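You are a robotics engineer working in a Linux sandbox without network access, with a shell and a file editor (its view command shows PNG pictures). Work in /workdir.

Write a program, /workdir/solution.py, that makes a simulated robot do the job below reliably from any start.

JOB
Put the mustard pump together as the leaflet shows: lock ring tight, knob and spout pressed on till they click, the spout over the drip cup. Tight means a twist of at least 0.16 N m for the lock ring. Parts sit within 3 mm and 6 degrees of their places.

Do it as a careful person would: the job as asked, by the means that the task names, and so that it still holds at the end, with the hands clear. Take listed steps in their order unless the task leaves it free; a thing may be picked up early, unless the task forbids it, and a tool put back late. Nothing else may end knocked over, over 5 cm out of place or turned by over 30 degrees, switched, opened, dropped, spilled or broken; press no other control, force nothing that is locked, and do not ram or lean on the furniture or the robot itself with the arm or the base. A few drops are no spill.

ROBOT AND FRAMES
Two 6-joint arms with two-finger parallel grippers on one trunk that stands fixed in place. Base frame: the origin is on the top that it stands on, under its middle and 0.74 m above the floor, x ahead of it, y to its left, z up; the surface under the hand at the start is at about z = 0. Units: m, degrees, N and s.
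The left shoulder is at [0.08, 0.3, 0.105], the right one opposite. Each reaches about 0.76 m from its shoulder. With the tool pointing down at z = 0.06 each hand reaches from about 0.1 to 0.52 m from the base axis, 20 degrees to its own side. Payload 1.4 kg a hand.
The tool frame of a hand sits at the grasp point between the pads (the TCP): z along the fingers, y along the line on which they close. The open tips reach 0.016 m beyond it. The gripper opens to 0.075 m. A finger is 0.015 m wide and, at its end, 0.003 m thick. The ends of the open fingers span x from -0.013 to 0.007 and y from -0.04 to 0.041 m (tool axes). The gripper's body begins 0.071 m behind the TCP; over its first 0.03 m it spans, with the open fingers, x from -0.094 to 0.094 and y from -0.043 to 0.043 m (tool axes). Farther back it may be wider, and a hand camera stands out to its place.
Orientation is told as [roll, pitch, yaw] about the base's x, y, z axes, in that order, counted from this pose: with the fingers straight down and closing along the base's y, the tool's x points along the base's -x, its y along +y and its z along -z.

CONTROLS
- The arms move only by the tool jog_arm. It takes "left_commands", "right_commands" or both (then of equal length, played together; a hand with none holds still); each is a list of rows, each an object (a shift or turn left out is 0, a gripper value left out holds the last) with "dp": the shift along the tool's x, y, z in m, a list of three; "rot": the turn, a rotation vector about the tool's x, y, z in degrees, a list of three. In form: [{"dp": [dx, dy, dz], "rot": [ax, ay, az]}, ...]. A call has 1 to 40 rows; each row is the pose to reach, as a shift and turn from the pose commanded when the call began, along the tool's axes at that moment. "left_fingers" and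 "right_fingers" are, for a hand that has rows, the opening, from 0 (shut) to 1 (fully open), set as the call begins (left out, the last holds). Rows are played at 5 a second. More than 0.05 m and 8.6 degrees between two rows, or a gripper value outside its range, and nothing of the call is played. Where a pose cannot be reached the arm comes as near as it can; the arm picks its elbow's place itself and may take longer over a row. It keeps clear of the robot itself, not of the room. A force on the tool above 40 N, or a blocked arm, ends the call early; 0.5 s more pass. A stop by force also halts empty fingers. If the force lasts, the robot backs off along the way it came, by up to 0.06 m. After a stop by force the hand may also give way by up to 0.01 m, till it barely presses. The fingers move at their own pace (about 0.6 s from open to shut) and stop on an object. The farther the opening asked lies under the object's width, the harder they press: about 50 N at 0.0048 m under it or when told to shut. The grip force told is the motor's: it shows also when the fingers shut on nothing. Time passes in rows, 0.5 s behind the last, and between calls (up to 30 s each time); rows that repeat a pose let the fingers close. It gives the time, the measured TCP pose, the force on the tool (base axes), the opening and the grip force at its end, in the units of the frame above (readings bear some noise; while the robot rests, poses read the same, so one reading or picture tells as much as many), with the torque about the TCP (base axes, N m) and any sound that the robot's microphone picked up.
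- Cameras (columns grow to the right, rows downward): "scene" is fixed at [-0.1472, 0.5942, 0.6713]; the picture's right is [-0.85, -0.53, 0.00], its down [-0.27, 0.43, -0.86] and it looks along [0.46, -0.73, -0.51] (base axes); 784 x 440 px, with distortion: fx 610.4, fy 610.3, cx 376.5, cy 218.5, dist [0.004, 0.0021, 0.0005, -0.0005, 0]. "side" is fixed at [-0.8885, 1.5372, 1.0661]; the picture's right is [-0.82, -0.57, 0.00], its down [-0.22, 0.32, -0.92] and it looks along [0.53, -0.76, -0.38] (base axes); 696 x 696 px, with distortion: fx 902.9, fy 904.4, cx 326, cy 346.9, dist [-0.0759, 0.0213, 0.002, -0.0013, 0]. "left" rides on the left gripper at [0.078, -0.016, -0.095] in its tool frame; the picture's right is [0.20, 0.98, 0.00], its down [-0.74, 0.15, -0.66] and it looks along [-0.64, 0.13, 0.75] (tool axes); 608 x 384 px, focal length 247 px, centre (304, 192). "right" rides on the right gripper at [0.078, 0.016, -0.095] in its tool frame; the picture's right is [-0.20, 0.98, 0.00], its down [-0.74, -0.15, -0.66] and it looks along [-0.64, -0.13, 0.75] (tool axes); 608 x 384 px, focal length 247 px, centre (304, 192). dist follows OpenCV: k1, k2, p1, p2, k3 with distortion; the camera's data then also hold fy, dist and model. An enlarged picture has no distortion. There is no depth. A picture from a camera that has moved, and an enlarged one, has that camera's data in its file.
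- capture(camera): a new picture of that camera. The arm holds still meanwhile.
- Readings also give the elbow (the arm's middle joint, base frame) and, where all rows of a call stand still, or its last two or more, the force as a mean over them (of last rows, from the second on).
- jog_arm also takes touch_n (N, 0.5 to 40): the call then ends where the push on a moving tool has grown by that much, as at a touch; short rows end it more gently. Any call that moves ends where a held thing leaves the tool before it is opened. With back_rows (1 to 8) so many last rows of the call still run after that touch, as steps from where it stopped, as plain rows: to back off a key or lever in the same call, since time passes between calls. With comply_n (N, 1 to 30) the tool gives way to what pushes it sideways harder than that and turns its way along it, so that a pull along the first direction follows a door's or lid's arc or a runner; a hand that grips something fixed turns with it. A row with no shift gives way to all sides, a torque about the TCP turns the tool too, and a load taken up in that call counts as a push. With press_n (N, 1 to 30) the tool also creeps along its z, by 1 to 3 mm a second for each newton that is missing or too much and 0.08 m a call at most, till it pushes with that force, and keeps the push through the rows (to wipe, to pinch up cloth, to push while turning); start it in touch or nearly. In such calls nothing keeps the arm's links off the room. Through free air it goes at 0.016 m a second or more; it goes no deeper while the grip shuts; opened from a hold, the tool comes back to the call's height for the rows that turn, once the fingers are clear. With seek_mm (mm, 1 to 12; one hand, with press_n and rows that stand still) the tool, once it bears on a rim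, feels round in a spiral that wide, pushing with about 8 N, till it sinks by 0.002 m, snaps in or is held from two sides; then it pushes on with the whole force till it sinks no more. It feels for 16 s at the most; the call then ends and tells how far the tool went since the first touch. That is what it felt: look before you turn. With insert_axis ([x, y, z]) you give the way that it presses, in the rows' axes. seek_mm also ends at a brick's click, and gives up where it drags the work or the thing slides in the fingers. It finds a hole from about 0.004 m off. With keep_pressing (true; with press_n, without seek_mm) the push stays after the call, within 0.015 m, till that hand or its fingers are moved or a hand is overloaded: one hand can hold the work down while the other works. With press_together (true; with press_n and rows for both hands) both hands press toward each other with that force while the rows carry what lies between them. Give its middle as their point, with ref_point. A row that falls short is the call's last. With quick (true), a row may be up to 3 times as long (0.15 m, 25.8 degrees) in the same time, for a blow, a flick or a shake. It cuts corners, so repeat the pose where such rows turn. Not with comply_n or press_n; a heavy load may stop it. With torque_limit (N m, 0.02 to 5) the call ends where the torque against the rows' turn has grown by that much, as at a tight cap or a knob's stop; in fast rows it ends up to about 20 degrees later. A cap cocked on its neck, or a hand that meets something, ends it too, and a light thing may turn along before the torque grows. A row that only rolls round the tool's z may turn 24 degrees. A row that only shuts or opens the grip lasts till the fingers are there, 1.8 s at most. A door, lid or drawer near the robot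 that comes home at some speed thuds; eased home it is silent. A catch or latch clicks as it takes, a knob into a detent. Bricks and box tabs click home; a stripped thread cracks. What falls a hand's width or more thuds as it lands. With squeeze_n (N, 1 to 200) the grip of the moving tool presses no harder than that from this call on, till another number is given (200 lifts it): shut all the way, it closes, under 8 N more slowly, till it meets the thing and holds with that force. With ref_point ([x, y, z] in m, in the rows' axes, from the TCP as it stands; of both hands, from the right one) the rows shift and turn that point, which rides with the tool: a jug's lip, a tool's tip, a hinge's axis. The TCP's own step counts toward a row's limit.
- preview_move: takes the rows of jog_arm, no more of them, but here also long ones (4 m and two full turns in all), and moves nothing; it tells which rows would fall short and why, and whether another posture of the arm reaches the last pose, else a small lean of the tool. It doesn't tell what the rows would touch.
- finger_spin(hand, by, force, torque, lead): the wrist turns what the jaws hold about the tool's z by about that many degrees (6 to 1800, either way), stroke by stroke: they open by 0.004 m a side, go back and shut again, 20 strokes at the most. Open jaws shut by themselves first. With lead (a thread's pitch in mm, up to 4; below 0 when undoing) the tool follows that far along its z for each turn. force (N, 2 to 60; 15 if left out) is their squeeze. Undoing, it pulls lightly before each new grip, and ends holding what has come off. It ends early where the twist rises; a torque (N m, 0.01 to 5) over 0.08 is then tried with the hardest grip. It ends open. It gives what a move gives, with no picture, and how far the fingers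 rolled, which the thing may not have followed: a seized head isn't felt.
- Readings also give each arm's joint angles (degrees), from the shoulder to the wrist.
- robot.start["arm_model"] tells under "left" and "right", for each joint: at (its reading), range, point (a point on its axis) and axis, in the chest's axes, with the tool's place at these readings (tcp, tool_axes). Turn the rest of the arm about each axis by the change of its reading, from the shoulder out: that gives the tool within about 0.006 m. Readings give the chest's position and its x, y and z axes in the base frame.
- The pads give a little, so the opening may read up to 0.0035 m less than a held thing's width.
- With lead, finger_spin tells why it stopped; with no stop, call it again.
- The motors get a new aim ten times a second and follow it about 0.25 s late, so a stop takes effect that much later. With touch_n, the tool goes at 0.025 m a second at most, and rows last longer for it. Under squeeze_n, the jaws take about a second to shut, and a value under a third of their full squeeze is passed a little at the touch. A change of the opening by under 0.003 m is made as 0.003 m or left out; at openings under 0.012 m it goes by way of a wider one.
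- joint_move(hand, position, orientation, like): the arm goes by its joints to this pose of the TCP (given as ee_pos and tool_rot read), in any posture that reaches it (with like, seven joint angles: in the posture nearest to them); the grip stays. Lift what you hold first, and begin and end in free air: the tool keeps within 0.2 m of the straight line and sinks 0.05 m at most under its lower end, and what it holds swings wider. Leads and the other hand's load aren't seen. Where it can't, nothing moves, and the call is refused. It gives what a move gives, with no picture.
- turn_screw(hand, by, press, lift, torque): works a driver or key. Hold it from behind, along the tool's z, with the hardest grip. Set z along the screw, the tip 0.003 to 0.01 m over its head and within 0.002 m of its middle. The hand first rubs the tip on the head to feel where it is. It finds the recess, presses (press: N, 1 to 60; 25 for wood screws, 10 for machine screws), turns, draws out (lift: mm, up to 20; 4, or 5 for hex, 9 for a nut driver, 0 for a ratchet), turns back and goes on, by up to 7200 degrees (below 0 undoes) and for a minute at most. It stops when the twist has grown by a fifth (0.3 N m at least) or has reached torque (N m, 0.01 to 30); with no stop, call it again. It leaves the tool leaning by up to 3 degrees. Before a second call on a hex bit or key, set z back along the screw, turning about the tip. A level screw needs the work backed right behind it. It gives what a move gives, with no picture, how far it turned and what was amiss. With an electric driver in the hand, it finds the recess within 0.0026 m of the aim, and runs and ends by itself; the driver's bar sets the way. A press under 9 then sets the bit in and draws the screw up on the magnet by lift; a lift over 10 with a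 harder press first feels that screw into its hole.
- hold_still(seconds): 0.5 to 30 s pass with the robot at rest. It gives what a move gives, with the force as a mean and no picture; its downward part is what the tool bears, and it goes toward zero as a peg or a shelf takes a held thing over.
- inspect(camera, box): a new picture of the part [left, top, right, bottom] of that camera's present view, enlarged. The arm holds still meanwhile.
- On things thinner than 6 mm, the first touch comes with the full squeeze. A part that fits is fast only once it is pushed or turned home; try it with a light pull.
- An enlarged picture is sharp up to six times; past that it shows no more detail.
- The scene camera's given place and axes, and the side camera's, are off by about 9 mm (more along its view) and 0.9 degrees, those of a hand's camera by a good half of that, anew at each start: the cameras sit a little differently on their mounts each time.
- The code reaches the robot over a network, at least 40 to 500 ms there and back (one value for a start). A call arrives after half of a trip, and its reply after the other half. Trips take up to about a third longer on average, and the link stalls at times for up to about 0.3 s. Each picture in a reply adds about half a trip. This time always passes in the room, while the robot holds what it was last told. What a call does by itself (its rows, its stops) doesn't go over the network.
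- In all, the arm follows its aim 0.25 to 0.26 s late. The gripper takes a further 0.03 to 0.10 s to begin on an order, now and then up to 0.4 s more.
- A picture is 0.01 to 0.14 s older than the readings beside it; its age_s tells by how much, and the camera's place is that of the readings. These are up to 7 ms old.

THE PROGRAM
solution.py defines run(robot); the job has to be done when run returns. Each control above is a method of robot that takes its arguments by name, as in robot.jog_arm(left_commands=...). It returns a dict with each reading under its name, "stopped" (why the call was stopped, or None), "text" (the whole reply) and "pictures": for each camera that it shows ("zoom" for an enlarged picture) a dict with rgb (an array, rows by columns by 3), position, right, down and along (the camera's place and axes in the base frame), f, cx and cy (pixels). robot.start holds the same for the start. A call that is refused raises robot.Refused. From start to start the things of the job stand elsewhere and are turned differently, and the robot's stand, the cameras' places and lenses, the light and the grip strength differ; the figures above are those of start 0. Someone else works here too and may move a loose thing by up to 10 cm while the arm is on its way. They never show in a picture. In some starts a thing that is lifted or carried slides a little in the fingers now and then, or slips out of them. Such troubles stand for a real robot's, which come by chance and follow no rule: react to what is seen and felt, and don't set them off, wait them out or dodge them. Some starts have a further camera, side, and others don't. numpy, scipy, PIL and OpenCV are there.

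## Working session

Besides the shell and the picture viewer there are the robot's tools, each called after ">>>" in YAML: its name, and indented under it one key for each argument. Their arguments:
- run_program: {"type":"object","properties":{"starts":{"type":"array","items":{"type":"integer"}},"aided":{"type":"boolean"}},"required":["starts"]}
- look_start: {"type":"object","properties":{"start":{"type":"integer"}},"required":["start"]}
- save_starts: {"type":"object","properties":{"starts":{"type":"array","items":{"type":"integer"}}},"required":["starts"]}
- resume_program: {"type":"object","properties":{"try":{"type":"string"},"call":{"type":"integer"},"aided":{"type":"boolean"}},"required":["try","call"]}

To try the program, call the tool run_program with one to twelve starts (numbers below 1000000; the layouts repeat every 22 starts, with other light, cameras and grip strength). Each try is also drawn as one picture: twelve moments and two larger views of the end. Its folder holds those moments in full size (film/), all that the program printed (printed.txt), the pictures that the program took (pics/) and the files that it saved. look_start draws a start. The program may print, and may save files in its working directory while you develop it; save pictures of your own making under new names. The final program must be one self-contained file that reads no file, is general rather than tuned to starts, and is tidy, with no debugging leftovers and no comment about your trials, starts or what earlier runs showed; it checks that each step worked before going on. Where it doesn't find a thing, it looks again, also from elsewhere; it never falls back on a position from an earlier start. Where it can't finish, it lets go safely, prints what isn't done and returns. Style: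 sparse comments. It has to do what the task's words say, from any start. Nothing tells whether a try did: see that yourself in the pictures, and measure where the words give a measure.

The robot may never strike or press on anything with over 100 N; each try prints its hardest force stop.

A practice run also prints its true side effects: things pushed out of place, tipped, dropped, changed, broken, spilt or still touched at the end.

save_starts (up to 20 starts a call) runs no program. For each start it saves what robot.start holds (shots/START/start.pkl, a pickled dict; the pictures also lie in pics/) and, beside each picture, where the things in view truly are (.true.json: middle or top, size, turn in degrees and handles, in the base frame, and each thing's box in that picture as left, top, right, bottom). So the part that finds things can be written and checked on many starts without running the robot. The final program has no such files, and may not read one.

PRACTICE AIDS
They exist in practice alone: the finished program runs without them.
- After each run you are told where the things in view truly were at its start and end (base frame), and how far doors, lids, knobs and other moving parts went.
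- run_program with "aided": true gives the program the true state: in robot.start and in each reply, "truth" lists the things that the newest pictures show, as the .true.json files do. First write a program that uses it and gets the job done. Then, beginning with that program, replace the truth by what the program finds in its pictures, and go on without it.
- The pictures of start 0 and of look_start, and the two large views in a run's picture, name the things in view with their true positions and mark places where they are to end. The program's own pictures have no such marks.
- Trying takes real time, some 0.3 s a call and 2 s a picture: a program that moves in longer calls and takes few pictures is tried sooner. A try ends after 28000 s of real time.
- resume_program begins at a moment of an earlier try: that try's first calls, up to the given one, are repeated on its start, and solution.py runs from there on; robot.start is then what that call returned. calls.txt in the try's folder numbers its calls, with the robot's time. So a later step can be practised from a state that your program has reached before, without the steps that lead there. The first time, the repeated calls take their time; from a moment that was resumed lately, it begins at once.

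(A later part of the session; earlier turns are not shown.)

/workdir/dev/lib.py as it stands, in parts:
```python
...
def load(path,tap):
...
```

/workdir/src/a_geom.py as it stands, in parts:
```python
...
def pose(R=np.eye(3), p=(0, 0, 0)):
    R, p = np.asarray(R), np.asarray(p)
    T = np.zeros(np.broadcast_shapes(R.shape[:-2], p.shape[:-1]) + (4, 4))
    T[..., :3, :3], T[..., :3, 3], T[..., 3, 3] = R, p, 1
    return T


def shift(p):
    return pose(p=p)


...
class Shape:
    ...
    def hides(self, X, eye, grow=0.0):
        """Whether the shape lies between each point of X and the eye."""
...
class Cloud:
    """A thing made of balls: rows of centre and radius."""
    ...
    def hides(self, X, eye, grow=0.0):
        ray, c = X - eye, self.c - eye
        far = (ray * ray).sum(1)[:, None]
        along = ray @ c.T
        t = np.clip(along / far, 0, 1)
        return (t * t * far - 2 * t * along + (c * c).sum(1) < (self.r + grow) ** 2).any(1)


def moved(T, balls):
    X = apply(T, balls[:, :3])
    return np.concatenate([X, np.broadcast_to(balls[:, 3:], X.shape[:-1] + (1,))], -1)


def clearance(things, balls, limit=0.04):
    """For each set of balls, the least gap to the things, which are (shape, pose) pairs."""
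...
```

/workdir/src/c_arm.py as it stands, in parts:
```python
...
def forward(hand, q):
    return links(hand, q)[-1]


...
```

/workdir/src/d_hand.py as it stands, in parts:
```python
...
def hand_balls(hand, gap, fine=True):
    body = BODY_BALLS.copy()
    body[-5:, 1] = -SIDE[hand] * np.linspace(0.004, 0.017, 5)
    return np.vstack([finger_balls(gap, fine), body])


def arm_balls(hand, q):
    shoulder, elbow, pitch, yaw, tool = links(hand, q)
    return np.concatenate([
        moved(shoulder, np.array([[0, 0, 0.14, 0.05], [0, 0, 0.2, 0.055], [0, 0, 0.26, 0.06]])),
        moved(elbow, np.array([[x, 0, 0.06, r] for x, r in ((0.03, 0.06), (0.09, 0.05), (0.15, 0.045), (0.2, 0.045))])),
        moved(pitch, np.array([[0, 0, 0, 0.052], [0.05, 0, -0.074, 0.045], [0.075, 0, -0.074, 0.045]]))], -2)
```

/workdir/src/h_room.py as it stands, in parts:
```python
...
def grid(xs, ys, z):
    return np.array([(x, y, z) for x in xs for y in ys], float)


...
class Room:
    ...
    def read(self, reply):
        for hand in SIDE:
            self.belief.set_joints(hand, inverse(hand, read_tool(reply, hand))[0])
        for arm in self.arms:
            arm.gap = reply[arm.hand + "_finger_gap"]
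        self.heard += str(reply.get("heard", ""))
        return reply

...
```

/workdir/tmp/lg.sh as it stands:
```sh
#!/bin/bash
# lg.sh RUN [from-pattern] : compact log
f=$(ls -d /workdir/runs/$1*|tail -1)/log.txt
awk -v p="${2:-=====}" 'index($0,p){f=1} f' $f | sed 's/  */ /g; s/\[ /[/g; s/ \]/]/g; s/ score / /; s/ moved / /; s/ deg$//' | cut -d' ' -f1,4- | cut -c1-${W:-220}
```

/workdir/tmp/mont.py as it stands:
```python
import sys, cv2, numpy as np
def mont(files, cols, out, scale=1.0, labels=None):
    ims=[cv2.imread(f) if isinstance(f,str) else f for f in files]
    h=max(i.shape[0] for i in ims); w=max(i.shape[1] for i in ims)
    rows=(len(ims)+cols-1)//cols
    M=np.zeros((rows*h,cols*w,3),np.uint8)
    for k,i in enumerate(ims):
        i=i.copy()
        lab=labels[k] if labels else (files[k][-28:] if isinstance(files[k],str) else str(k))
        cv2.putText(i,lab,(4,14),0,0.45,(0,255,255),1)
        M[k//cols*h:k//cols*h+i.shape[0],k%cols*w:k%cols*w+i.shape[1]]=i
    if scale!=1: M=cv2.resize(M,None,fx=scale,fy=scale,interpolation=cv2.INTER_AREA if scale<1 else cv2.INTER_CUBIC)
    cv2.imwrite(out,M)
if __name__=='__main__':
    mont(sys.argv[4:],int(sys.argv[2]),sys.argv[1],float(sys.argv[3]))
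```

>>> run_program:
  starts: [0,1,3,4,6,9,10,11,13,14]
  aided: true

```text
start 0: the program ran to its end; ended at 91 s after 33 calls; force stops 0; side effects: none; picture: runs/027_start0/film.png
truly, at the start (base frame, m): drip cup middle [0.52, -0.547, 0.028], turned 23.0 degrees; pump lid middle [0.395, 0.022, 0.029], turned 61.0 degrees; pump barrel middle [0.256, -0.085, 0.076], turned -9.0 degrees; valve ball middle [0.29, -0.37, 0.03], turned 91.0 degrees; pump spring middle [0.39, -0.13, 0.057], turned -90.0 degrees; pump plunger middle [0.429, -0.513, 0.052], turned 129.0 degrees; lock ring middle [0.255, -0.438, 0.024], turned -122.0 degrees; pump knob middle [0.335, -0.55, 0.028], turned -51.0 degrees; pump spout middle [0.391, -0.375, 0.021], turned -79.0 degrees; red napkin middle [0.481, 0.226, 0.018], its own corners [[0.499, 0.219, 0.008], [0.533, 0.145, 0.01], [0.459, 0.111, 0.001], [0.379, 0.328, 0.001]], 33% lying open; blue peg tin middle [0.27, 0.29, 0.015], turned -90.0 degrees; clothes peg middle [0.26, 0.195, 0.006], turned -90.0 degrees; green fry carton middle [0.37, 0.49, 0.012], turned -90.0 degrees; yellow t-shirt middle [0.341, -0.732, 0.032], its own corners (two of the hem, then the upper outer ends) [[0.345, -0.811, 0.001], [0.337, -0.739, 0.001], [0.439, -0.683, 0.001], [0.264, -0.787, 0.001]], the middle of its top edge [0.363, -0.648, 0.005], 21% lying open; red fry carton middle [0.21, 0.49, 0.012], turned -90.0 degrees; pizza box lid flap middle [0.285, 0.575, 0.002], turned to 0.0 degrees (shut 90.0, open 0.0)
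truly, at the end (base frame, m): drip cup middle [0.52, -0.547, 0.028], turned 23.0 degrees; pump lid middle [0.395, 0.022, 0.029], turned 61.0 degrees; pump barrel middle [0.084, -0.022, 0.018], turned -56.0 degrees; valve ball middle [0.29, -0.37, 0.03], turned 91.0 degrees; pump spring middle [0.39, -0.13, 0.057], turned -90.0 degrees; pump plunger middle [0.429, -0.513, 0.052], turned 129.0 degrees; lock ring middle [0.255, -0.438, 0.024], turned -122.0 degrees; pump knob middle [0.335, -0.55, 0.028], turned -51.0 degrees; pump spout middle [0.391, -0.375, 0.021], turned -79.0 degrees; red fry carton middle [0.21, 0.49, 0.012], turned -90.0 degrees; green fry carton middle [0.37, 0.49, 0.012], turned -90.0 degrees; pizza box lid flap middle [0.285, 0.575, 0.002], turned to 0.0 degrees (shut 90.0, open 0.0); blue peg tin middle [0.27, 0.29, 0.015], turned -90.0 degrees; mustard well middle [0.343, -0.258, 0.077], turned -88.0 degrees; pizza box lid middle [0.285, 0.688, 0.002], turned to 0.0 degrees (shut 90.0, open 0.0); pizza box right lid wing middle [0.177, 0.685, 0.002], turned to 0.0 degrees (shut 90.0, open 0.0)
truly, parts that move: pizza box lid flap turns from 90 (shut) to 0 (open) degrees: 0 at the start, 0 to 0 on the way, 0 at the end; pizza box lid turns from 90 (shut) to 0 (open) degrees: 0 at the start, 0 to 0 on the way, 0 at the end; pizza box right lid wing turns from 90 (shut) to 0 (open) degrees: 0 at the start, 0 to 0 on the way, 0 at the end

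start 1: the program ran to its end; ended at 71 s after 28 calls; force stops 0; side effects: none; picture: runs/027_start1/film.png
truly, at the start (base frame, m): drip cup middle [0.436, -0.462, 0.028], turned 138.0 degrees; pump lid middle [0.344, 0.044, 0.029], turned 159.0 degrees; pump barrel middle [0.147, -0.104, 0.018], turned -83.0 degrees; valve ball middle [0.29, -0.32, 0.03], turned 90.0 degrees; pump spring middle [0.39, -0.08, 0.057], turned -90.0 degrees; pump plunger middle [0.487, -0.221, 0.052], turned -120.0 degrees; lock ring middle [0.308, -0.537, 0.012], turned -2.0 degrees; pump knob middle [0.349, -0.461, 0.028], turned 81.0 degrees; pump spout middle [0.348, -0.4, 0.021], turned -76.0 degrees; red napkin middle [0.481, 0.276, 0.018], its own corners [[0.499, 0.269, 0.008], [0.533, 0.195, 0.01], [0.459, 0.161, 0.001], [0.379, 0.378, 0.001]], 33% lying open; blue peg tin middle [0.27, 0.34, 0.015], turned -90.0 degrees; clothes peg middle [0.26, 0.245, 0.006], turned -90.0 degrees; mustard well middle [0.34, -0.206, 0.077], turned -90.0 degrees; blue drying board middle [0.375, -0.205, 0.019], turned -90.0 degrees; green fry carton middle [0.37, 0.54, 0.012], turned -90.0 degrees; yellow t-shirt middle [0.341, -0.682, 0.032], its own corners (two of the hem, then the upper outer ends) [[0.345, -0.761, 0.001], [0.337, -0.689, 0.001], [0.439, -0.633, 0.001], [0.264, -0.737, 0.001]], the middle of its top edge [0.363, -0.598, 0.005], 21% lying open
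truly, at the end (base frame, m): drip cup middle [0.436, -0.462, 0.028], turned 138.0 degrees; pump lid middle [0.344, 0.044, 0.029], turned 159.0 degrees; pump barrel middle [0.147, -0.104, 0.018], turned -83.0 degrees; valve ball middle [0.29, -0.32, 0.03], turned 90.0 degrees; pump spring middle [0.39, -0.08, 0.057], turned -90.0 degrees; pump plunger middle [0.487, -0.221, 0.052], turned -120.0 degrees; lock ring middle [0.308, -0.537, 0.012], turned -2.0 degrees; pump knob middle [0.349, -0.461, 0.028], turned 81.0 degrees; pump spout middle [0.348, -0.4, 0.021], turned -76.0 degrees; red fry carton middle [0.21, 0.54, 0.012], turned -90.0 degrees; green fry carton middle [0.37, 0.54, 0.012], turned -90.0 degrees; blue peg tin middle [0.27, 0.34, 0.015], turned -90.0 degrees; yellow t-shirt middle [0.341, -0.682, 0.032], its own corners (two of the hem, then the upper outer ends) [[0.345, -0.761, 0.001], [0.337, -0.689, 0.001], [0.439, -0.633, 0.001], [0.264, -0.737, 0.001]], the middle of its top edge [0.363, -0.598, 0.005], 21% lying open; pizza box lid flap middle [0.285, 0.625, 0.002], turned to 0.0 degrees (shut 90.0, open 0.0); mustard well middle [0.34, -0.206, 0.077], turned -90.0 degrees; clothes peg middle [0.26, 0.245, 0.006], turned -90.0 degrees
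truly, parts that move: pizza box lid flap turns from 90 (shut) to 0 (open) degrees: 0 at the start, 0 to 0 on the way, 0 at the end

start 3: the program ran to its end; ended at 91 s after 31 calls; force stops 0; side effects: none; picture: runs/027_start3/film.png
truly, at the start (base frame, m): drip cup middle [0.5, -0.265, 0.028], turned 77.0 degrees; pump lid middle [0.461, 0.231, 0.029], turned -175.0 degrees; pump barrel middle [0.191, -0.026, 0.064], turned -102.0 degrees; valve ball middle [0.29, -0.17, 0.03], turned 90.0 degrees; pump spring middle [0.39, 0.07, 0.057], turned -90.0 degrees; pump plunger middle [0.516, -0.147, 0.052], turned -64.0 degrees; lock ring middle [0.202, -0.222, 0.018], turned 97.0 degrees; pump knob middle [0.469, -0.342, 0.028], turned 57.0 degrees; pump spout middle [0.388, -0.225, 0.051], turned -90.0 degrees; red napkin middle [0.481, 0.426, 0.018], its own corners [[0.499, 0.419, 0.008], [0.533, 0.345, 0.01], [0.459, 0.311, 0.001], [0.379, 0.528, 0.001]], 33% lying open; clothes peg middle [0.26, 0.395, 0.006], turned -90.0 degrees; mustard well middle [0.34, -0.055, 0.077], turned -90.0 degrees; blue peg tin middle [0.27, 0.49, 0.015], turned -90.0 degrees; yellow t-shirt middle [0.341, -0.532, 0.032], its own corners (two of the hem, then the upper outer ends) [[0.345, -0.611, 0.001], [0.337, -0.539, 0.001], [0.439, -0.483, 0.001], [0.264, -0.587, 0.001]], the middle of its top edge [0.363, -0.448, 0.005], 21% lying open; blue drying board middle [0.375, -0.055, 0.019], turned -90.0 degrees; pump leaflet middle [0.648, -0.018, 0.133], turned -90.0 degrees
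truly, at the end (base frame, m): drip cup middle [0.5, -0.265, 0.028], turned 77.0 degrees; pump lid middle [0.461, 0.231, 0.029], turned -175.0 degrees; pump barrel middle [0.191, -0.026, 0.064], turned -102.0 degrees; valve ball middle [0.29, -0.17, 0.03], turned 90.0 degrees; pump spring middle [0.39, 0.07, 0.057], turned -90.0 degrees; pump plunger middle [0.516, -0.147, 0.052], turned -64.0 degrees; lock ring middle [0.202, -0.222, 0.018], turned 97.0 degrees; pump knob middle [0.469, -0.342, 0.028], turned 57.0 degrees; pump spout middle [0.388, -0.225, 0.051], turned -90.0 degrees; yellow t-shirt middle [0.341, -0.532, 0.032], its own corners (two of the hem, then the upper outer ends) [[0.345, -0.611, 0.001], [0.337, -0.539, 0.001], [0.439, -0.483, 0.001], [0.264, -0.587, 0.001]], the middle of its top edge [0.363, -0.448, 0.005], 21% lying open; blue peg tin middle [0.27, 0.49, 0.015], turned -90.0 degrees; clothes peg middle [0.26, 0.395, 0.006], turned -90.0 degrees; red napkin middle [0.481, 0.426, 0.018], its own corners [[0.499, 0.419, 0.008], [0.533, 0.345, 0.01], [0.459, 0.311, 0.001], [0.379, 0.528, 0.001]], 33% lying open; red fry carton middle [0.21, 0.69, 0.012], turned -90.0 degrees; green fry carton middle [0.37, 0.69, 0.012], turned -90.0 degrees

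start 4: the program ran to its end; ended at 77 s after 29 calls; force stops 0; side effects: none; picture: runs/027_start4/film.png
truly, at the start (base frame, m): drip cup middle [0.307, -0.457, 0.028], turned 60.0 degrees; pump lid middle [0.311, 0.02, 0.029], turned 90.0 degrees; pump barrel middle [0.178, -0.083, 0.076], turned 45.0 degrees; valve ball middle [0.24, -0.32, 0.03], turned 90.0 degrees; pump spring middle [0.34, -0.08, 0.057], turned -90.0 degrees; pump plunger middle [0.462, -0.361, 0.052], turned 38.0 degrees; lock ring middle [0.232, -0.462, 0.024], turned 103.0 degrees; pump knob middle [0.381, -0.589, 0.016], turned -144.0 degrees; pump spout middle [0.316, -0.314, 0.021], turned -76.0 degrees; red napkin middle [0.431, 0.276, 0.018], its own corners [[0.449, 0.269, 0.008], [0.483, 0.195, 0.01], [0.409, 0.161, 0.001], [0.329, 0.378, 0.001]], 33% lying open; yellow t-shirt middle [0.291, -0.682, 0.032], its own corners (two of the hem, then the upper outer ends) [[0.295, -0.761, 0.001], [0.287, -0.689, 0.001], [0.389, -0.633, 0.001], [0.214, -0.737, 0.001]], the middle of its top edge [0.313, -0.598, 0.005], 21% lying open; blue peg tin middle [0.22, 0.34, 0.015], turned -90.0 degrees; clothes peg middle [0.21, 0.245, 0.006], turned -90.0 degrees; green fry carton middle [0.32, 0.54, 0.012], turned -90.0 degrees; red fry carton middle [0.16, 0.54, 0.012], turned -90.0 degrees; mustard well middle [0.29, -0.205, 0.077], turned -90.0 degrees
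truly, at the end (base frame, m): drip cup middle [0.307, -0.457, 0.028], turned 60.0 degrees; pump lid middle [0.311, 0.02, 0.029], turned 90.0 degrees; pump barrel middle [0.178, -0.083, 0.076], turned 45.0 degrees; valve ball middle [0.24, -0.32, 0.03], turned 90.0 degrees; pump spring middle [0.34, -0.08, 0.057], turned -90.0 degrees; pump plunger middle [0.462, -0.361, 0.052], turned 38.0 degrees; lock ring middle [0.232, -0.462, 0.024], turned 103.0 degrees; pump knob middle [0.381, -0.589, 0.016], turned -144.0 degrees; pump spout middle [0.316, -0.314, 0.021], turned -76.0 degrees; green fry carton middle [0.32, 0.54, 0.012], turned -90.0 degrees; red fry carton middle [0.16, 0.54, 0.012], turned -90.0 degrees; yellow t-shirt middle [0.291, -0.682, 0.032], its own corners (two of the hem, then the upper outer ends) [[0.295, -0.761, 0.001], [0.287, -0.689, 0.001], [0.389, -0.633, 0.001], [0.214, -0.737, 0.001]], the middle of its top edge [0.313, -0.598, 0.005], 21% lying open; blue peg tin middle [0.22, 0.34, 0.015], turned -90.0 degrees; pizza box lid flap middle [0.235, 0.625, 0.002], turned to 0.0 degrees (shut 90.0, open 0.0); mustard well middle [0.29, -0.205, 0.077], turned -90.0 degrees; clothes peg middle [0.21, 0.245, 0.006], turned -90.0 degrees
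truly, parts that move: pizza box lid flap turns from 90 (shut) to 0 (open) degrees: 0 at the start, 0 to 0 on the way, 0 at the end

start 6: the program ran to its end; ended at 68 s after 27 calls; force stops 0; side effects: none; picture: runs/027_start6/film.png
truly, at the start (base frame, m): drip cup middle [0.461, -0.355, 0.028], turned -54.0 degrees; pump lid middle [0.483, 0.078, 0.029], turned 177.0 degrees; pump barrel middle [0.192, -0.028, 0.064], turned -69.0 degrees; valve ball middle [0.29, -0.27, 0.03], turned 90.0 degrees; pump spring middle [0.39, -0.03, 0.057], turned -90.0 degrees; pump plunger middle [0.561, -0.026, 0.034], turned -49.0 degrees; lock ring middle [0.268, -0.441, 0.024], turned -177.0 degrees; pump knob middle [0.523, -0.278, 0.028], turned 2.0 degrees; pump spout middle [0.491, -0.442, 0.019], turned -56.0 degrees; red napkin middle [0.481, 0.326, 0.018], its own corners [[0.499, 0.319, 0.008], [0.533, 0.245, 0.01], [0.459, 0.211, 0.001], [0.379, 0.428, 0.001]], 33% lying open; mustard well middle [0.34, -0.155, 0.077], turned -90.0 degrees; clothes peg middle [0.26, 0.295, 0.006], turned -90.0 degrees; blue drying board middle [0.375, -0.155, 0.019], turned -90.0 degrees; blue peg tin middle [0.27, 0.39, 0.015], turned -90.0 degrees; pump leaflet middle [0.661, -0.159, 0.133], turned -89.0 degrees; green fry carton middle [0.37, 0.59, 0.012], turned -90.0 degrees
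truly, at the end (base frame, m): drip cup middle [0.461, -0.355, 0.028], turned -54.0 degrees; pump lid middle [0.483, 0.078, 0.029], turned 177.0 degrees; pump barrel middle [0.192, -0.028, 0.064], turned -69.0 degrees; valve ball middle [0.29, -0.27, 0.03], turned 90.0 degrees; pump spring middle [0.39, -0.03, 0.057], turned -90.0 degrees; pump plunger middle [0.561, -0.026, 0.034], turned -49.0 degrees; lock ring middle [0.268, -0.441, 0.024], turned -177.0 degrees; pump knob middle [0.523, -0.278, 0.028], turned 2.0 degrees; pump spout middle [0.491, -0.442, 0.019], turned -56.0 degrees; blue peg tin middle [0.27, 0.39, 0.015], turned -90.0 degrees; yellow t-shirt middle [0.341, -0.632, 0.032], its own corners (two of the hem, then the upper outer ends) [[0.345, -0.711, 0.001], [0.337, -0.639, 0.001], [0.439, -0.583, 0.001], [0.264, -0.687, 0.001]], the middle of its top edge [0.363, -0.548, 0.005], 21% lying open; clothes peg middle [0.26, 0.295, 0.006], turned -90.0 degrees; red napkin middle [0.481, 0.326, 0.018], its own corners [[0.499, 0.319, 0.008], [0.533, 0.245, 0.01], [0.459, 0.211, 0.001], [0.379, 0.428, 0.001]], 33% lying open
truly, parts that move: pizza box lid flap turns from 90 (shut) to 0 (open) degrees: 0 at the start, 0 to 0 on the way, 0 at the end

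start 9: the program ran to its end; ended at 76 s after 29 calls; force stops 0; side effects: none; picture: runs/027_start9/film.png
truly, at the start (base frame, m): drip cup middle [0.472, -0.321, 0.028], turned 80.0 degrees; pump lid middle [0.343, 0.032, 0.029], turned 89.0 degrees; pump barrel middle [0.288, -0.095, 0.076], turned -46.0 degrees; valve ball middle [0.24, -0.32, 0.03], turned 90.0 degrees; pump spring middle [0.34, -0.08, 0.057], turned -90.0 degrees; pump plunger middle [0.449, -0.259, 0.052], turned -85.0 degrees; lock ring middle [0.25, -0.53, 0.018], turned 111.0 degrees; pump knob middle [0.279, -0.438, 0.028], turned -59.0 degrees; pump spout middle [0.434, -0.511, 0.016], turned -81.0 degrees; red napkin middle [0.431, 0.276, 0.018], its own corners [[0.449, 0.269, 0.008], [0.483, 0.195, 0.01], [0.409, 0.161, 0.001], [0.329, 0.378, 0.001]], 33% lying open; mustard well middle [0.29, -0.205, 0.077], turned -90.0 degrees; blue drying board middle [0.325, -0.205, 0.019], turned -90.0 degrees; blue peg tin middle [0.22, 0.34, 0.015], turned -90.0 degrees; clothes peg middle [0.21, 0.245, 0.006], turned -90.0 degrees; pump leaflet middle [0.615, -0.197, 0.133], turned -90.0 degrees; green fry carton middle [0.32, 0.54, 0.012], turned -90.0 degrees
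truly, at the end (base frame, m): drip cup middle [0.472, -0.321, 0.028], turned 80.0 degrees; pump lid middle [0.343, 0.032, 0.029], turned 89.0 degrees; pump barrel middle [0.288, -0.095, 0.076], turned -46.0 degrees; valve ball middle [0.24, -0.32, 0.03], turned 90.0 degrees; pump spring middle [0.34, -0.08, 0.057], turned -90.0 degrees; pump plunger middle [0.449, -0.259, 0.052], turned -85.0 degrees; lock ring middle [0.25, -0.53, 0.018], turned 111.0 degrees; pump knob middle [0.279, -0.438, 0.028], turned -59.0 degrees; pump spout middle [0.434, -0.511, 0.016], turned -81.0 degrees; yellow t-shirt middle [0.291, -0.682, 0.032], its own corners (two of the hem, then the upper outer ends) [[0.295, -0.761, 0.001], [0.287, -0.689, 0.001], [0.389, -0.633, 0.001], [0.214, -0.737, 0.001]], the middle of its top edge [0.313, -0.598, 0.005], 21% lying open; blue peg tin middle [0.22, 0.34, 0.015], turned -90.0 degrees; mustard well middle [0.29, -0.205, 0.077], turned -90.0 degrees; blue drying board middle [0.325, -0.205, 0.019], turned -90.0 degrees

start 10: the program ran to its end; ended at 84 s after 32 calls; force stops 0; side effects: none; picture: runs/027_start10/film.png
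truly, at the start (base frame, m): drip cup middle [0.403, -0.399, 0.028], turned -108.0 degrees; pump lid middle [0.38, 0.051, 0.029], turned -85.0 degrees; pump barrel middle [0.088, -0.065, 0.018], turned -84.0 degrees; valve ball middle [0.24, -0.32, 0.03], turned 90.0 degrees; pump spring middle [0.34, -0.08, 0.057], turned -90.0 degrees; pump plunger middle [0.459, -0.566, 0.01], turned -6.0 degrees; lock ring middle [0.268, -0.514, 0.021], turned 149.0 degrees; pump knob middle [0.467, -0.334, 0.028], turned 104.0 degrees; pump spout middle [0.333, -0.325, 0.021], turned 103.0 degrees; red napkin middle [0.431, 0.276, 0.018], its own corners [[0.449, 0.269, 0.008], [0.483, 0.195, 0.01], [0.409, 0.161, 0.001], [0.329, 0.378, 0.001]], 33% lying open; mustard well middle [0.29, -0.205, 0.077], turned -90.0 degrees; blue drying board middle [0.325, -0.205, 0.019], turned -90.0 degrees; blue peg tin middle [0.22, 0.34, 0.015], turned -90.0 degrees; pump leaflet middle [0.61, -0.205, 0.133], turned -90.0 degrees; clothes peg middle [0.21, 0.245, 0.006], turned -90.0 degrees; green fry carton middle [0.32, 0.54, 0.012], turned -90.0 degrees
truly, at the end (base frame, m): drip cup middle [0.403, -0.399, 0.028], turned -108.0 degrees; pump lid middle [0.38, 0.051, 0.029], turned -85.0 degrees; pump barrel middle [0.088, -0.065, 0.018], turned -84.0 degrees; valve ball middle [0.24, -0.32, 0.03], turned 90.0 degrees; pump spring middle [0.34, -0.08, 0.057], turned -90.0 degrees; pump plunger middle [0.459, -0.566, 0.01], turned -6.0 degrees; lock ring middle [0.268, -0.514, 0.021], turned 149.0 degrees; pump knob middle [0.467, -0.334, 0.028], turned 104.0 degrees; pump spout middle [0.333, -0.325, 0.021], turned 103.0 degrees; red fry carton middle [0.16, 0.54, 0.012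], turned -90.0 degrees; yellow t-shirt middle [0.291, -0.682, 0.032], its own corners (two of the hem, then the upper outer ends) [[0.295, -0.761, 0.001], [0.287, -0.689, 0.001], [0.389, -0.633, 0.001], [0.214, -0.737, 0.001]], the middle of its top edge [0.313, -0.598, 0.005], 21% lying open; blue peg tin middle [0.22, 0.34, 0.015], turned -90.0 degrees; mustard well middle [0.29, -0.205, 0.077], turned -90.0 degrees; clothes peg middle [0.21, 0.245, 0.006], turned -90.0 degrees; blue drying board middle [0.325, -0.205, 0.019], turned -90.0 degrees; red napkin middle [0.431, 0.276, 0.018], its own corners [[0.449, 0.269, 0.008], [0.483, 0.195, 0.01], [0.409, 0.161, 0.001], [0.329, 0.378, 0.001]], 33% lying open

start 11: the program ran to its end; ended at 92 s after 31 calls; force stops 0; side effects: none; picture: runs/027_start11/film.png
truly, at the start (base frame, m): drip cup middle [0.369, -0.346, 0.028], turned -22.0 degrees; pump lid middle [0.458, 0.055, 0.029], turned -99.0 degrees; pump barrel middle [0.297, -0.036, 0.076], turned -107.0 degrees; valve ball middle [0.29, -0.32, 0.03], turned 90.0 degrees; pump spring middle [0.39, -0.08, 0.057], turned -90.0 degrees; pump plunger middle [0.503, -0.055, 0.052], turned -145.0 degrees; lock ring middle [0.217, -0.352, 0.021], turned -81.0 degrees; pump knob middle [0.503, -0.364, 0.028], turned -71.0 degrees; pump spout middle [0.528, -0.179, 0.016], turned 11.0 degrees; red napkin middle [0.481, 0.276, 0.018], its own corners [[0.499, 0.269, 0.008], [0.533, 0.195, 0.01], [0.459, 0.161, 0.001], [0.379, 0.378, 0.001]], 33% lying open; blue peg tin middle [0.27, 0.34, 0.015], turned -90.0 degrees; clothes peg middle [0.26, 0.245, 0.006], turned -90.0 degrees; mustard well middle [0.34, -0.206, 0.077],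 turned -90.0 degrees; blue drying board middle [0.375, -0.205, 0.019], turned -90.0 degrees; green fry carton middle [0.37, 0.54, 0.012], turned -90.0 degrees; yellow t-shirt middle [0.341, -0.682, 0.032], its own corners (two of the hem, then the upper outer ends) [[0.345, -0.761, 0.001], [0.337, -0.689, 0.001], [0.439, -0.633, 0.001], [0.264, -0.737, 0.001]], the middle of its top edge [0.363, -0.598, 0.005], 21% lying open
truly, at the end (base frame, m): drip cup middle [0.369, -0.346, 0.028], turned -22.0 degrees; pump lid middle [0.458, 0.055, 0.029], turned -99.0 degrees; pump barrel middle [0.297, -0.036, 0.076], turned -107.0 degrees; valve ball middle [0.29, -0.32, 0.03], turned 90.0 degrees; pump spring middle [0.39, -0.08, 0.057], turned -90.0 degrees; pump plunger middle [0.503, -0.055, 0.052], turned -145.0 degrees; lock ring middle [0.217, -0.352, 0.021], turned -81.0 degrees; pump knob middle [0.503, -0.364, 0.028], turned -71.0 degrees; pump spout middle [0.528, -0.179, 0.016], turned 11.0 degrees; red fry carton middle [0.21, 0.54, 0.012], turned -90.0 degrees; green fry carton middle [0.37, 0.54, 0.012], turned -90.0 degrees; blue peg tin middle [0.27, 0.34, 0.015], turned -90.0 degrees; yellow t-shirt middle [0.341, -0.682, 0.032], its own corners (two of the hem, then the upper outer ends) [[0.345, -0.761, 0.001], [0.337, -0.689, 0.001], [0.439, -0.633, 0.001], [0.264, -0.737, 0.001]], the middle of its top edge [0.363, -0.598, 0.005], 21% lying open; pizza box lid flap middle [0.285, 0.625, 0.002], turned to 0.0 degrees (shut 90.0, open 0.0); mustard well middle [0.34, -0.206, 0.077], turned -90.0 degrees; clothes peg middle [0.26, 0.245, 0.006], turned -90.0 degrees
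truly, parts that move: pizza box lid flap turns from 90 (shut) to 0 (open) degrees: 0 at the start, 0 to 0 on the way, 0 at the end

start 13: the program ran to its end; ended at 93 s after 30 calls; force stops 0; side effects: none; picture: runs/027_start13/film.png
truly, at the start (base frame, m): drip cup middle [0.446, -0.484, 0.028], turned -54.0 degrees; pump lid middle [0.383, 0.036, 0.029], turned -2.0 degrees; pump barrel middle [0.242, -0.005, 0.076], turned -34.0 degrees; valve ball middle [0.29, -0.32, 0.03], turned 90.0 degrees; pump spring middle [0.39, -0.08, 0.057], turned -90.0 degrees; pump plunger middle [0.371, -0.395, 0.052], turned 107.0 degrees; lock ring middle [0.204, -0.377, 0.018], turned -34.0 degrees; pump knob middle [0.44, -0.399, 0.028], turned -118.0 degrees; pump spout middle [0.523, -0.448, 0.02], turned 0.0 degrees; red napkin middle [0.481, 0.276, 0.018], its own corners [[0.499, 0.269, 0.008], [0.533, 0.195, 0.01], [0.459, 0.161, 0.001], [0.379, 0.378, 0.001]], 33% lying open; blue peg tin middle [0.27, 0.34, 0.015], turned -90.0 degrees; clothes peg middle [0.26, 0.245, 0.006], turned -90.0 degrees; yellow t-shirt middle [0.341, -0.682, 0.032], its own corners (two of the hem, then the upper outer ends) [[0.345, -0.761, 0.001], [0.337, -0.689, 0.001], [0.439, -0.633, 0.001], [0.264, -0.737, 0.001]], the middle of its top edge [0.363, -0.598, 0.005], 21% lying open; green fry carton middle [0.37, 0.54, 0.012], turned -90.0 degrees; red fry carton middle [0.21, 0.54, 0.012], turned -90.0 degrees; pizza box lid flap middle [0.285, 0.625, 0.002], turned to 0.0 degrees (shut 90.0, open 0.0)
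truly, at the end (base frame, m): drip cup middle [0.446, -0.484, 0.028], turned -54.0 degrees; pump lid middle [0.383, 0.036, 0.029], turned -2.0 degrees; pump barrel middle [0.242, -0.005, 0.076], turned -34.0 degrees; valve ball middle [0.29, -0.32, 0.03], turned 90.0 degrees; pump spring middle [0.39, -0.08, 0.057], turned -90.0 degrees; pump plunger middle [0.371, -0.395, 0.052], turned 107.0 degrees; lock ring middle [0.204, -0.377, 0.018], turned -34.0 degrees; pump knob middle [0.44, -0.399, 0.028], turned -118.0 degrees; pump spout middle [0.523, -0.448, 0.02], turned 0.0 degrees; red fry carton middle [0.21, 0.54, 0.012], turned -90.0 degrees; green fry carton middle [0.37, 0.54, 0.012], turned -90.0 degrees; blue peg tin middle [0.27, 0.34, 0.015], turned -90.0 degrees; pizza box lid flap middle [0.285, 0.625, 0.002], turned to 0.0 degrees (shut 90.0, open 0.0); yellow t-shirt middle [0.341, -0.682, 0.032], its own corners (two of the hem, then the upper outer ends) [[0.345, -0.761, 0.001], [0.337, -0.689, 0.001], [0.439, -0.633, 0.001], [0.264, -0.737, 0.001]], the middle of its top edge [0.363, -0.598, 0.005], 21% lying open; mustard well middle [0.34, -0.206, 0.077], turned -89.0 degrees; clothes peg middle [0.26, 0.245, 0.006], turned -90.0 degrees
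truly, parts that move: pizza box lid flap turns from 90 (shut) to 0 (open) degrees: 0 at the start, 0 to 0 on the way, 0 at the end

start 14: the program ran to its end; ended at 79 s after 30 calls; force stops 0; side effects: none; picture: runs/027_start14/film.png
truly, at the start (base frame, m): drip cup middle [0.497, -0.378, 0.028], turned -5.0 degrees; pump lid middle [0.452, 0.085, 0.029], turned 9.0 degrees; pump barrel middle [0.147, -0.034, 0.018], turned -52.0 degrees; valve ball middle [0.29, -0.27, 0.03], turned 90.0 degrees; pump spring middle [0.39, -0.03, 0.057], turned -90.0 degrees; pump plunger middle [0.429, -0.05, 0.052], turned 38.0 degrees; lock ring middle [0.298, -0.477, 0.018], turned -34.0 degrees; pump knob middle [0.408, -0.394, 0.028], turned -115.0 degrees; pump spout middle [0.388, -0.325, 0.051], turned -90.0 degrees; red napkin middle [0.481, 0.326, 0.018], its own corners [[0.499, 0.319, 0.008], [0.533, 0.245, 0.01], [0.459, 0.211, 0.001], [0.379, 0.428, 0.001]], 33% lying open; mustard well middle [0.34, -0.155, 0.077], turned -90.0 degrees; clothes peg middle [0.26, 0.295, 0.006], turned -90.0 degrees; blue drying board middle [0.375, -0.155, 0.019], turned -90.0 degrees; blue peg tin middle [0.27, 0.39, 0.015], turned -90.0 degrees; pump leaflet middle [0.648, -0.157, 0.133], turned -90.0 degrees; green fry carton middle [0.37, 0.59, 0.012], turned -90.0 degrees
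truly, at the end (base frame, m): drip cup middle [0.497, -0.378, 0.028], turned -5.0 degrees; pump lid middle [0.452, 0.085, 0.029], turned 9.0 degrees; pump barrel middle [0.147, -0.034, 0.018], turned -52.0 degrees; valve ball middle [0.29, -0.27, 0.03], turned 90.0 degrees; pump spring middle [0.39, -0.03, 0.057], turned -90.0 degrees; pump plunger middle [0.429, -0.05, 0.052], turned 38.0 degrees; lock ring middle [0.298, -0.477, 0.018], turned -34.0 degrees; pump knob middle [0.408, -0.394, 0.028], turned -115.0 degrees; pump spout middle [0.388, -0.325, 0.051], turned -90.0 degrees; blue peg tin middle [0.27, 0.39, 0.015], turned -90.0 degrees; red fry carton middle [0.21, 0.59, 0.012], turned -90.0 degrees; green fry carton middle [0.37, 0.59, 0.012], turned -90.0 degrees; yellow t-shirt middle [0.341, -0.632, 0.032], its own corners (two of the hem, then the upper outer ends) [[0.345, -0.711, 0.001], [0.337, -0.639, 0.001], [0.439, -0.583, 0.001], [0.264, -0.687, 0.001]], the middle of its top edge [0.363, -0.548, 0.005], 21% lying open; clothes peg middle [0.26, 0.295, 0.006], turned -90.0 degrees; pizza box lid flap middle [0.285, 0.675, 0.002], turned to 0.0 degrees (shut 90.0, open 0.0); red napkin middle [0.481, 0.326, 0.018], its own corners [[0.499, 0.319, 0.008], [0.533, 0.245, 0.01], [0.459, 0.211, 0.001], [0.379, 0.428, 0.001]], 33% lying open
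truly, parts that move: pizza box lid flap turns from 90 (shut) to 0 (open) degrees: 0 at the start, 0 to 0 on the way, 0 at the end
```

```bash
cd /workdir; W=200 tmp/lg.sh 027_start0 '#'; for s in 1 3 4 6 9 10 11 13 14; do tail -1 runs/027_start$s/log.txt; done; python tmp/mont.py tmp/m.jpg 4 0.55 runs/027_start0/film/*.png
```

```text
#6 obs s:board 0.74/99 13.9
#6 travel l [73 14 86 58 127 -110] [-0.51 0.22 2.16]
#9 obs l:board 0.60/366 40.2 | l:well 0.80/152 3.3
#9 travel l [69 32 55 50 71 109] [0.5 0.49 -1.19]
#11 obs l:board 0.67/158 8.6 | l:well 0.58/330 1.6
#11 travel l [48 -1 89 61 60 64] [-0.68 -1.28 -4.37]
#13 obs l:board 0.64/306 4.9 | l:well 0.66/397 1.4
#13 travel l [19 18 68 77 54 85] [-3.33 1.25 -0.65]
#15 obs l:board 0.74/242 7.8 | l:well 0.73/50 0.6
#15 travel l [69 32 55 50 71 109] [0.31 1.33 0.69]
#18 obs l:board 0.60/158 2.9 | l:well 0.59/331 0.4
#18 travel l [-40 -25 85 60 90 0] [1.3 -1.84 -3.13]
#20 travel r [-38 4 92 82 54 100] [-1.74 -0.54 -1.35]
#23 obs r:board 0.61/233 7.8 | r:well 0.70/266 0.9
#23 travel r [-44 -10 89 76 90 -108] [2.01 1.22 -2.22]
#25 obs r:board 0.61/198 9.0 | r:well 0.83/71 0.8
#25 travel r [34 -24 111 76 127 -102] [0.64 -0.76 -2.]
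#27 obs r:board 0.72/339 2.2 | r:well 0.67/346 0.7
#27 travel r [78 -27 120 78 133 -76] [-0.8 -2.23 1.28]
#30 obs r:board 0.67/271 2.5 | r:well 0.60/334 0.6
#30 travel r [18 0 80 71 112 98] [-0.93 2.28 1.99]
#33 obs r:board 0.65/72 2.2 | r:well 0.71/333 3.5
#33 travel r [-40 -25 85 60 90 0] [-0.92 2.6 -2.85]
#33 SAVED s_survey
#33 pics 11
#28 t71 c2 pics 7
#31 t90 c2 pics 11
#29 t77 c2 pics 11
#27 t68 c2 pics 8
#29 t76 c2 pics 11
#32 t84 c2 pics 11
#31 t92 c2 pics 11
#30 t93 c2 pics 11
#30 t79 c2 pics 11
```

View /workdir/tmp/m.jpg

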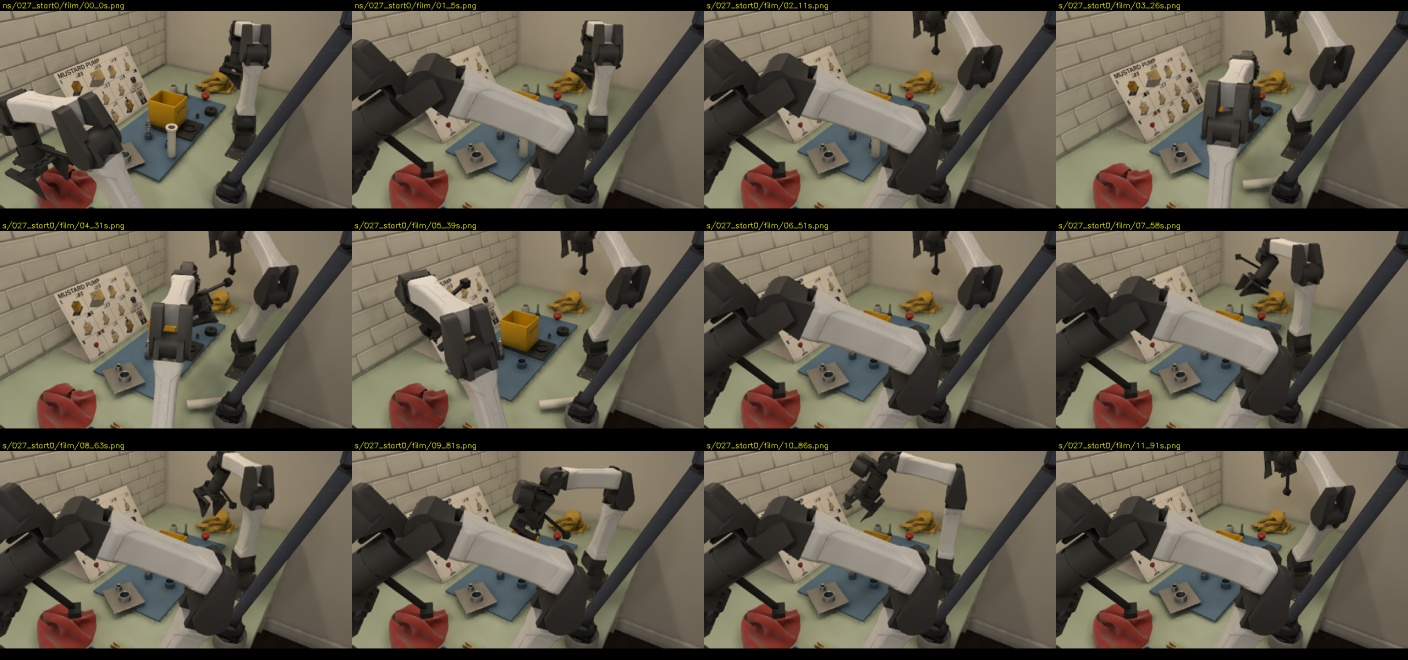

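```bash
cd /workdir; cat > tmp/a.py <<'E'
exec(open('/workdir/dev/lib.py').read())
Q=np.array([[-40,-25,85,60,90,0],[73,14,86,58,127,-110],[69,32,55,50,71,109],[48,-1,89,61,60,64]])*DEG
bar=[(BARREL.shape,shift([.256,-.085,.012]))]
for a,b in zip(Q,Q[1:]):
    q=np.linspace(a,b,40); B=np.concatenate([moved(forward('left',q),hand_balls('left',.075,False)),arm_balls('left',q)],1)
    print(clearance(bar,B,.2).min(), (B[...,2]-B[...,3]).min())
E
python tmp/a.py; ls runs/027_start0/pics/*.png | head -12 | tr '\n' ' '; python tmp/mont.py tmp/m.jpg 3 0.9 $(ls runs/027_start0/pics/*left.png | sed -n 2,4p)
```

```text
0.06828264272768277 0.181883090185131
-0.0015122181436784642 0.1380192104648541
0.08977398715222006 0.17372673346189965
runs/027_start0/pics/000_left.png runs/027_start0/pics/000_right.png runs/027_start0/pics/000_scene.png runs/027_start0/pics/000_side.png runs/027_start0/pics/005_zoom.png runs/027_start0/pics/006_zoom.png runs/027_start0/pics/010_left.png runs/027_start0/pics/015_left.png runs/027_start0/pics/017_left.png runs/027_start0/pics/020_left.png runs/027_start0/pics/022_left.png runs/027_start0/pics/023_zoom.png 
```

View /workdir/tmp/m.jpg

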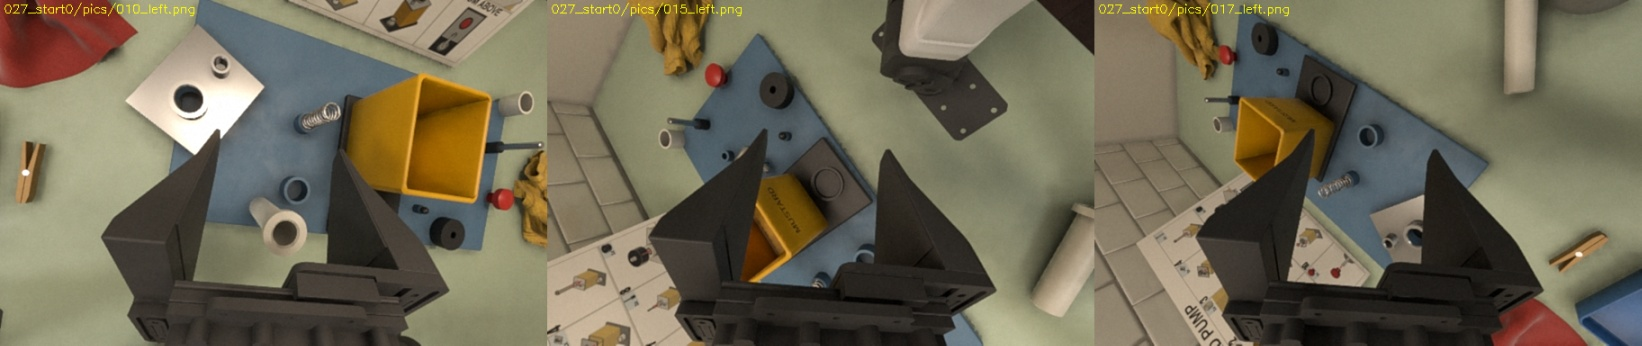

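```bash
cd /workdir; W=150 tmp/lg.sh 027_start1/ '#' 2>/dev/null | head -0; for s in 1 6; do cut -d' ' -f1,4- runs/027_start$s/log.txt | sed 's/  */ /g' | cut -c1-110 | grep -v travel; done
```

```text
#5 obs s:board 0.58/109 19.3 | s:well 0.66/326 7.8
#7 obs l:board 0.40/239 18.6 | l:well 0.23!/163 3.4
#9 obs l:board 0.23!/308 4.1 | l:well 0.19!/402 7.7
#10 obs l:board 0.26!/306 4.5 | l:well 0.21!/399 5.8
#11 obs l:board 0.25!/323 7.6 | l:well 0.21!/398 5.3
#14 obs l:board 0.27!/322 7.3 | l:well 0.20!/399 5.2
#19 obs r:board 0.25!/235 4.7 | r:well 0.63/295 33.4
#21 obs r:board 0.59/203 13.9 | r:well 0.96/43 1.4
#23 obs r:board 0.67/275 15.3 | r:well 0.54/302 2.6
#25 obs r:board 0.49/187 2.0 | r:well 0.60/276 1.6
#28 obs r:board 0.66/282 1.4 | r:well 0.57/381 0.8
#28 SAVED s_survey
#28 pics 7
#5 obs s:board 0.66/356 11.1 | s:well 0.61/365 4.1
#7 obs l:board 0.33!/216 23.5
#8 obs l:board 0.34!/236 22.5
#9 obs l:board 0.33!/243 25.4
#11 obs l:board 0.35/236 22.6 | l:well 0.00!/6 0.0
#14 obs l:board 0.28!/333 22.2 | l:well 0.53/338 26.1
#18 obs r:board 0.66/232 14.7 | r:well 0.76/343 1.0
#20 obs r:board 0.62/241 2.9 | r:well 0.70/163 1.2
#22 obs r:board 0.52/308 2.1 | r:well 0.70/287 1.7
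#24 obs r:board 0.66/261 2.7 | r:well 0.67/375 0.5
#27 obs r:board 0.63/255 0.4 | r:well 0.69/367 0.3
#27 SAVED s_survey
#27 pics 8
```

```bash
cd /workdir; cat > tmp/a.py <<'E'
exec(open('/workdir/dev/lib.py').read())
Q=[(q0,*r,90,0) for q0 in (-40,-60,-80) for r in ((-25,85,60),(10,80,60),(30,50,60),(-50,130,60))]
V=[]
for s in [0,1,3,4,6,9,10,11,13,14]:
    job=load(f'runs/027_start{s}/s_survey.pkl',None); room=job.room
    print(s,[ (g[0].round(1),(g[2]-g[1]).round(2)) for g in room.greys.values()], room.pose('scene')[:3,3])
for s in [0,1,3,4,5,6,7,8,9,10,11,13,14,15,16,17,18,19,20,21]:
    st=pickle.load(open(f'shots/{s}/start.pkl','rb')); eye=np.array(st['pictures']['scene']['position'])
    t={x['name']:x for f in glob.glob(f'shots/{s}/pics/*.true.json') for x in json.load(open(f))['things']}
    b=np.array(t['pump spring']['centre'])*[1,1,0]-[.015,.125,0]
    X=b+np.vstack([grid(np.linspace(-.14,.14,8),np.linspace(-.29,.29,12),.02),grid(np.linspace(-.06,.06,7),np.linspace(-.05,.05,7),.17)])
    V.append([[1-Cloud(np.vstack([moved(forward(h,np.array(q)*DEG),hand_balls(h,.075,False)),arm_balls(h,np.array(q)*DEG)])).hides(X,eye).mean() for q in Q] for h in SIDE])
V=np.array(V)
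for k,q in enumerate(Q): print(q,'z',forward('left',np.array(q)*DEG)[:3,3],'left mean %.2f min %.2f right mean %.2f min %.2f'%(V[:,0,k].mean(),V[:,0,k].min(),V[:,1,k].mean(),V[:,1,k].min()))
E
python tmp/a.py
```

```text
0 [(np.float64(5.0), np.float64(-0.44)), (np.float64(5.0), np.float64(-0.27)), (np.float64(5.0), np.float64(-0.24))] [-0.15  0.59  0.67]
1 [(np.float64(5.0), np.float64(-0.19)), (np.float64(4.9), np.float64(-0.26)), (np.float64(5.1), np.float64(-0.25))] [-0.42  0.66  0.94]
3 [(np.float64(5.3), np.float64(-0.18)), (np.float64(5.4), np.float64(-0.23)), (np.float64(5.3), np.float64(-0.4))] [0.13 0.5  0.93]
4 [(np.float64(5.0), np.float64(-0.14)), (np.float64(5.2), np.float64(-0.12)), (np.float64(5.2), np.float64(-0.28))] [-0.18  0.46  0.83]
6 [(np.float64(5.1), np.float64(-0.25)), (np.float64(5.1), np.float64(-0.32)), (np.float64(5.1), np.float64(-0.33))] [-0.19  0.37  0.88]
9 [(np.float64(5.1), np.float64(-0.24)), (np.float64(5.2), np.float64(-0.25)), (np.float64(5.2), np.float64(-0.22))] [-0.11  0.45  0.84]
10 [(np.float64(5.1), np.float64(-0.18)), (np.float64(5.1), np.float64(-0.21)), (np.float64(5.1), np.float64(-0.25))] [-0.24  0.56  0.75]
11 [(np.float64(5.1), np.float64(-0.21)), (np.float64(5.1), np.float64(-0.32)), (np.float64(5.1), np.float64(-0.28))] [-0.39  0.92  1.39]
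13 [(np.float64(5.2), np.float64(-0.22)), (np.float64(5.3), np.float64(-0.16)), (np.float64(5.3), np.float64(-0.19))] [-0.44  0.53  1.05]
14 [(np.float64(5.1), np.float64(-0.15)), (np.float64(5.1), np.float64(-0.15)), (np.float64(5.2), np.float64(-0.1))] [-0.29  0.42  0.68]
(-40, -25, 85, 60, 90, 0) z [0.27 0.48 0.36] left mean 0.86 min 0.19 right mean 1.00 min 1.00
(-40, 10, 80, 60, 90, 0) z [0.36 0.55 0.19] left mean 0.98 min 0.86 right mean 1.00 min 0.99
(-40, 30, 50, 60, 90, 0) z [0.45 0.62 0.22] left mean 1.00 min 1.00 right mean 1.00 min 0.99
(-40, -50, 130, 60, 90, 0) z [0.19 0.41 0.16] left mean 0.94 min 0.73 right mean 1.00 min 0.99
(-60, -25, 85, 60, 90, 0) z [0.2  0.54 0.36] left mean 0.84 min 0.17 right mean 1.00 min 0.99
(-60, 10, 80, 60, 90, 0) z [0.26 0.64 0.19] left mean 0.99 min 0.87 right mean 1.00 min 0.99
(-60, 30, 50, 60, 90, 0) z [0.31 0.74 0.22] left mean 1.00 min 1.00 right mean 1.00 min 0.99
(-60, -50, 130, 60, 90, 0) z [0.14 0.45 0.16] left mean 0.93 min 0.68 right mean 1.00 min 0.99
(-80, -25, 85, 60, 90, 0) z [0.11 0.57 0.36] left mean 0.82 min 0.14 right mean 1.00 min 0.97
(-80, 10, 80, 60, 90, 0) z [0.13 0.69 0.19] left mean 0.99 min 0.84 right mean 1.00 min 1.00
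(-80, 30, 50, 60, 90, 0) z [0.15 0.8  0.22] left mean 1.00 min 1.00 right mean 1.00 min 1.00
(-80, -50, 130, 60, 90, 0) z [0.09 0.47 0.16] left mean 0.89 min 0.57 right mean 0.98 min 0.92
```

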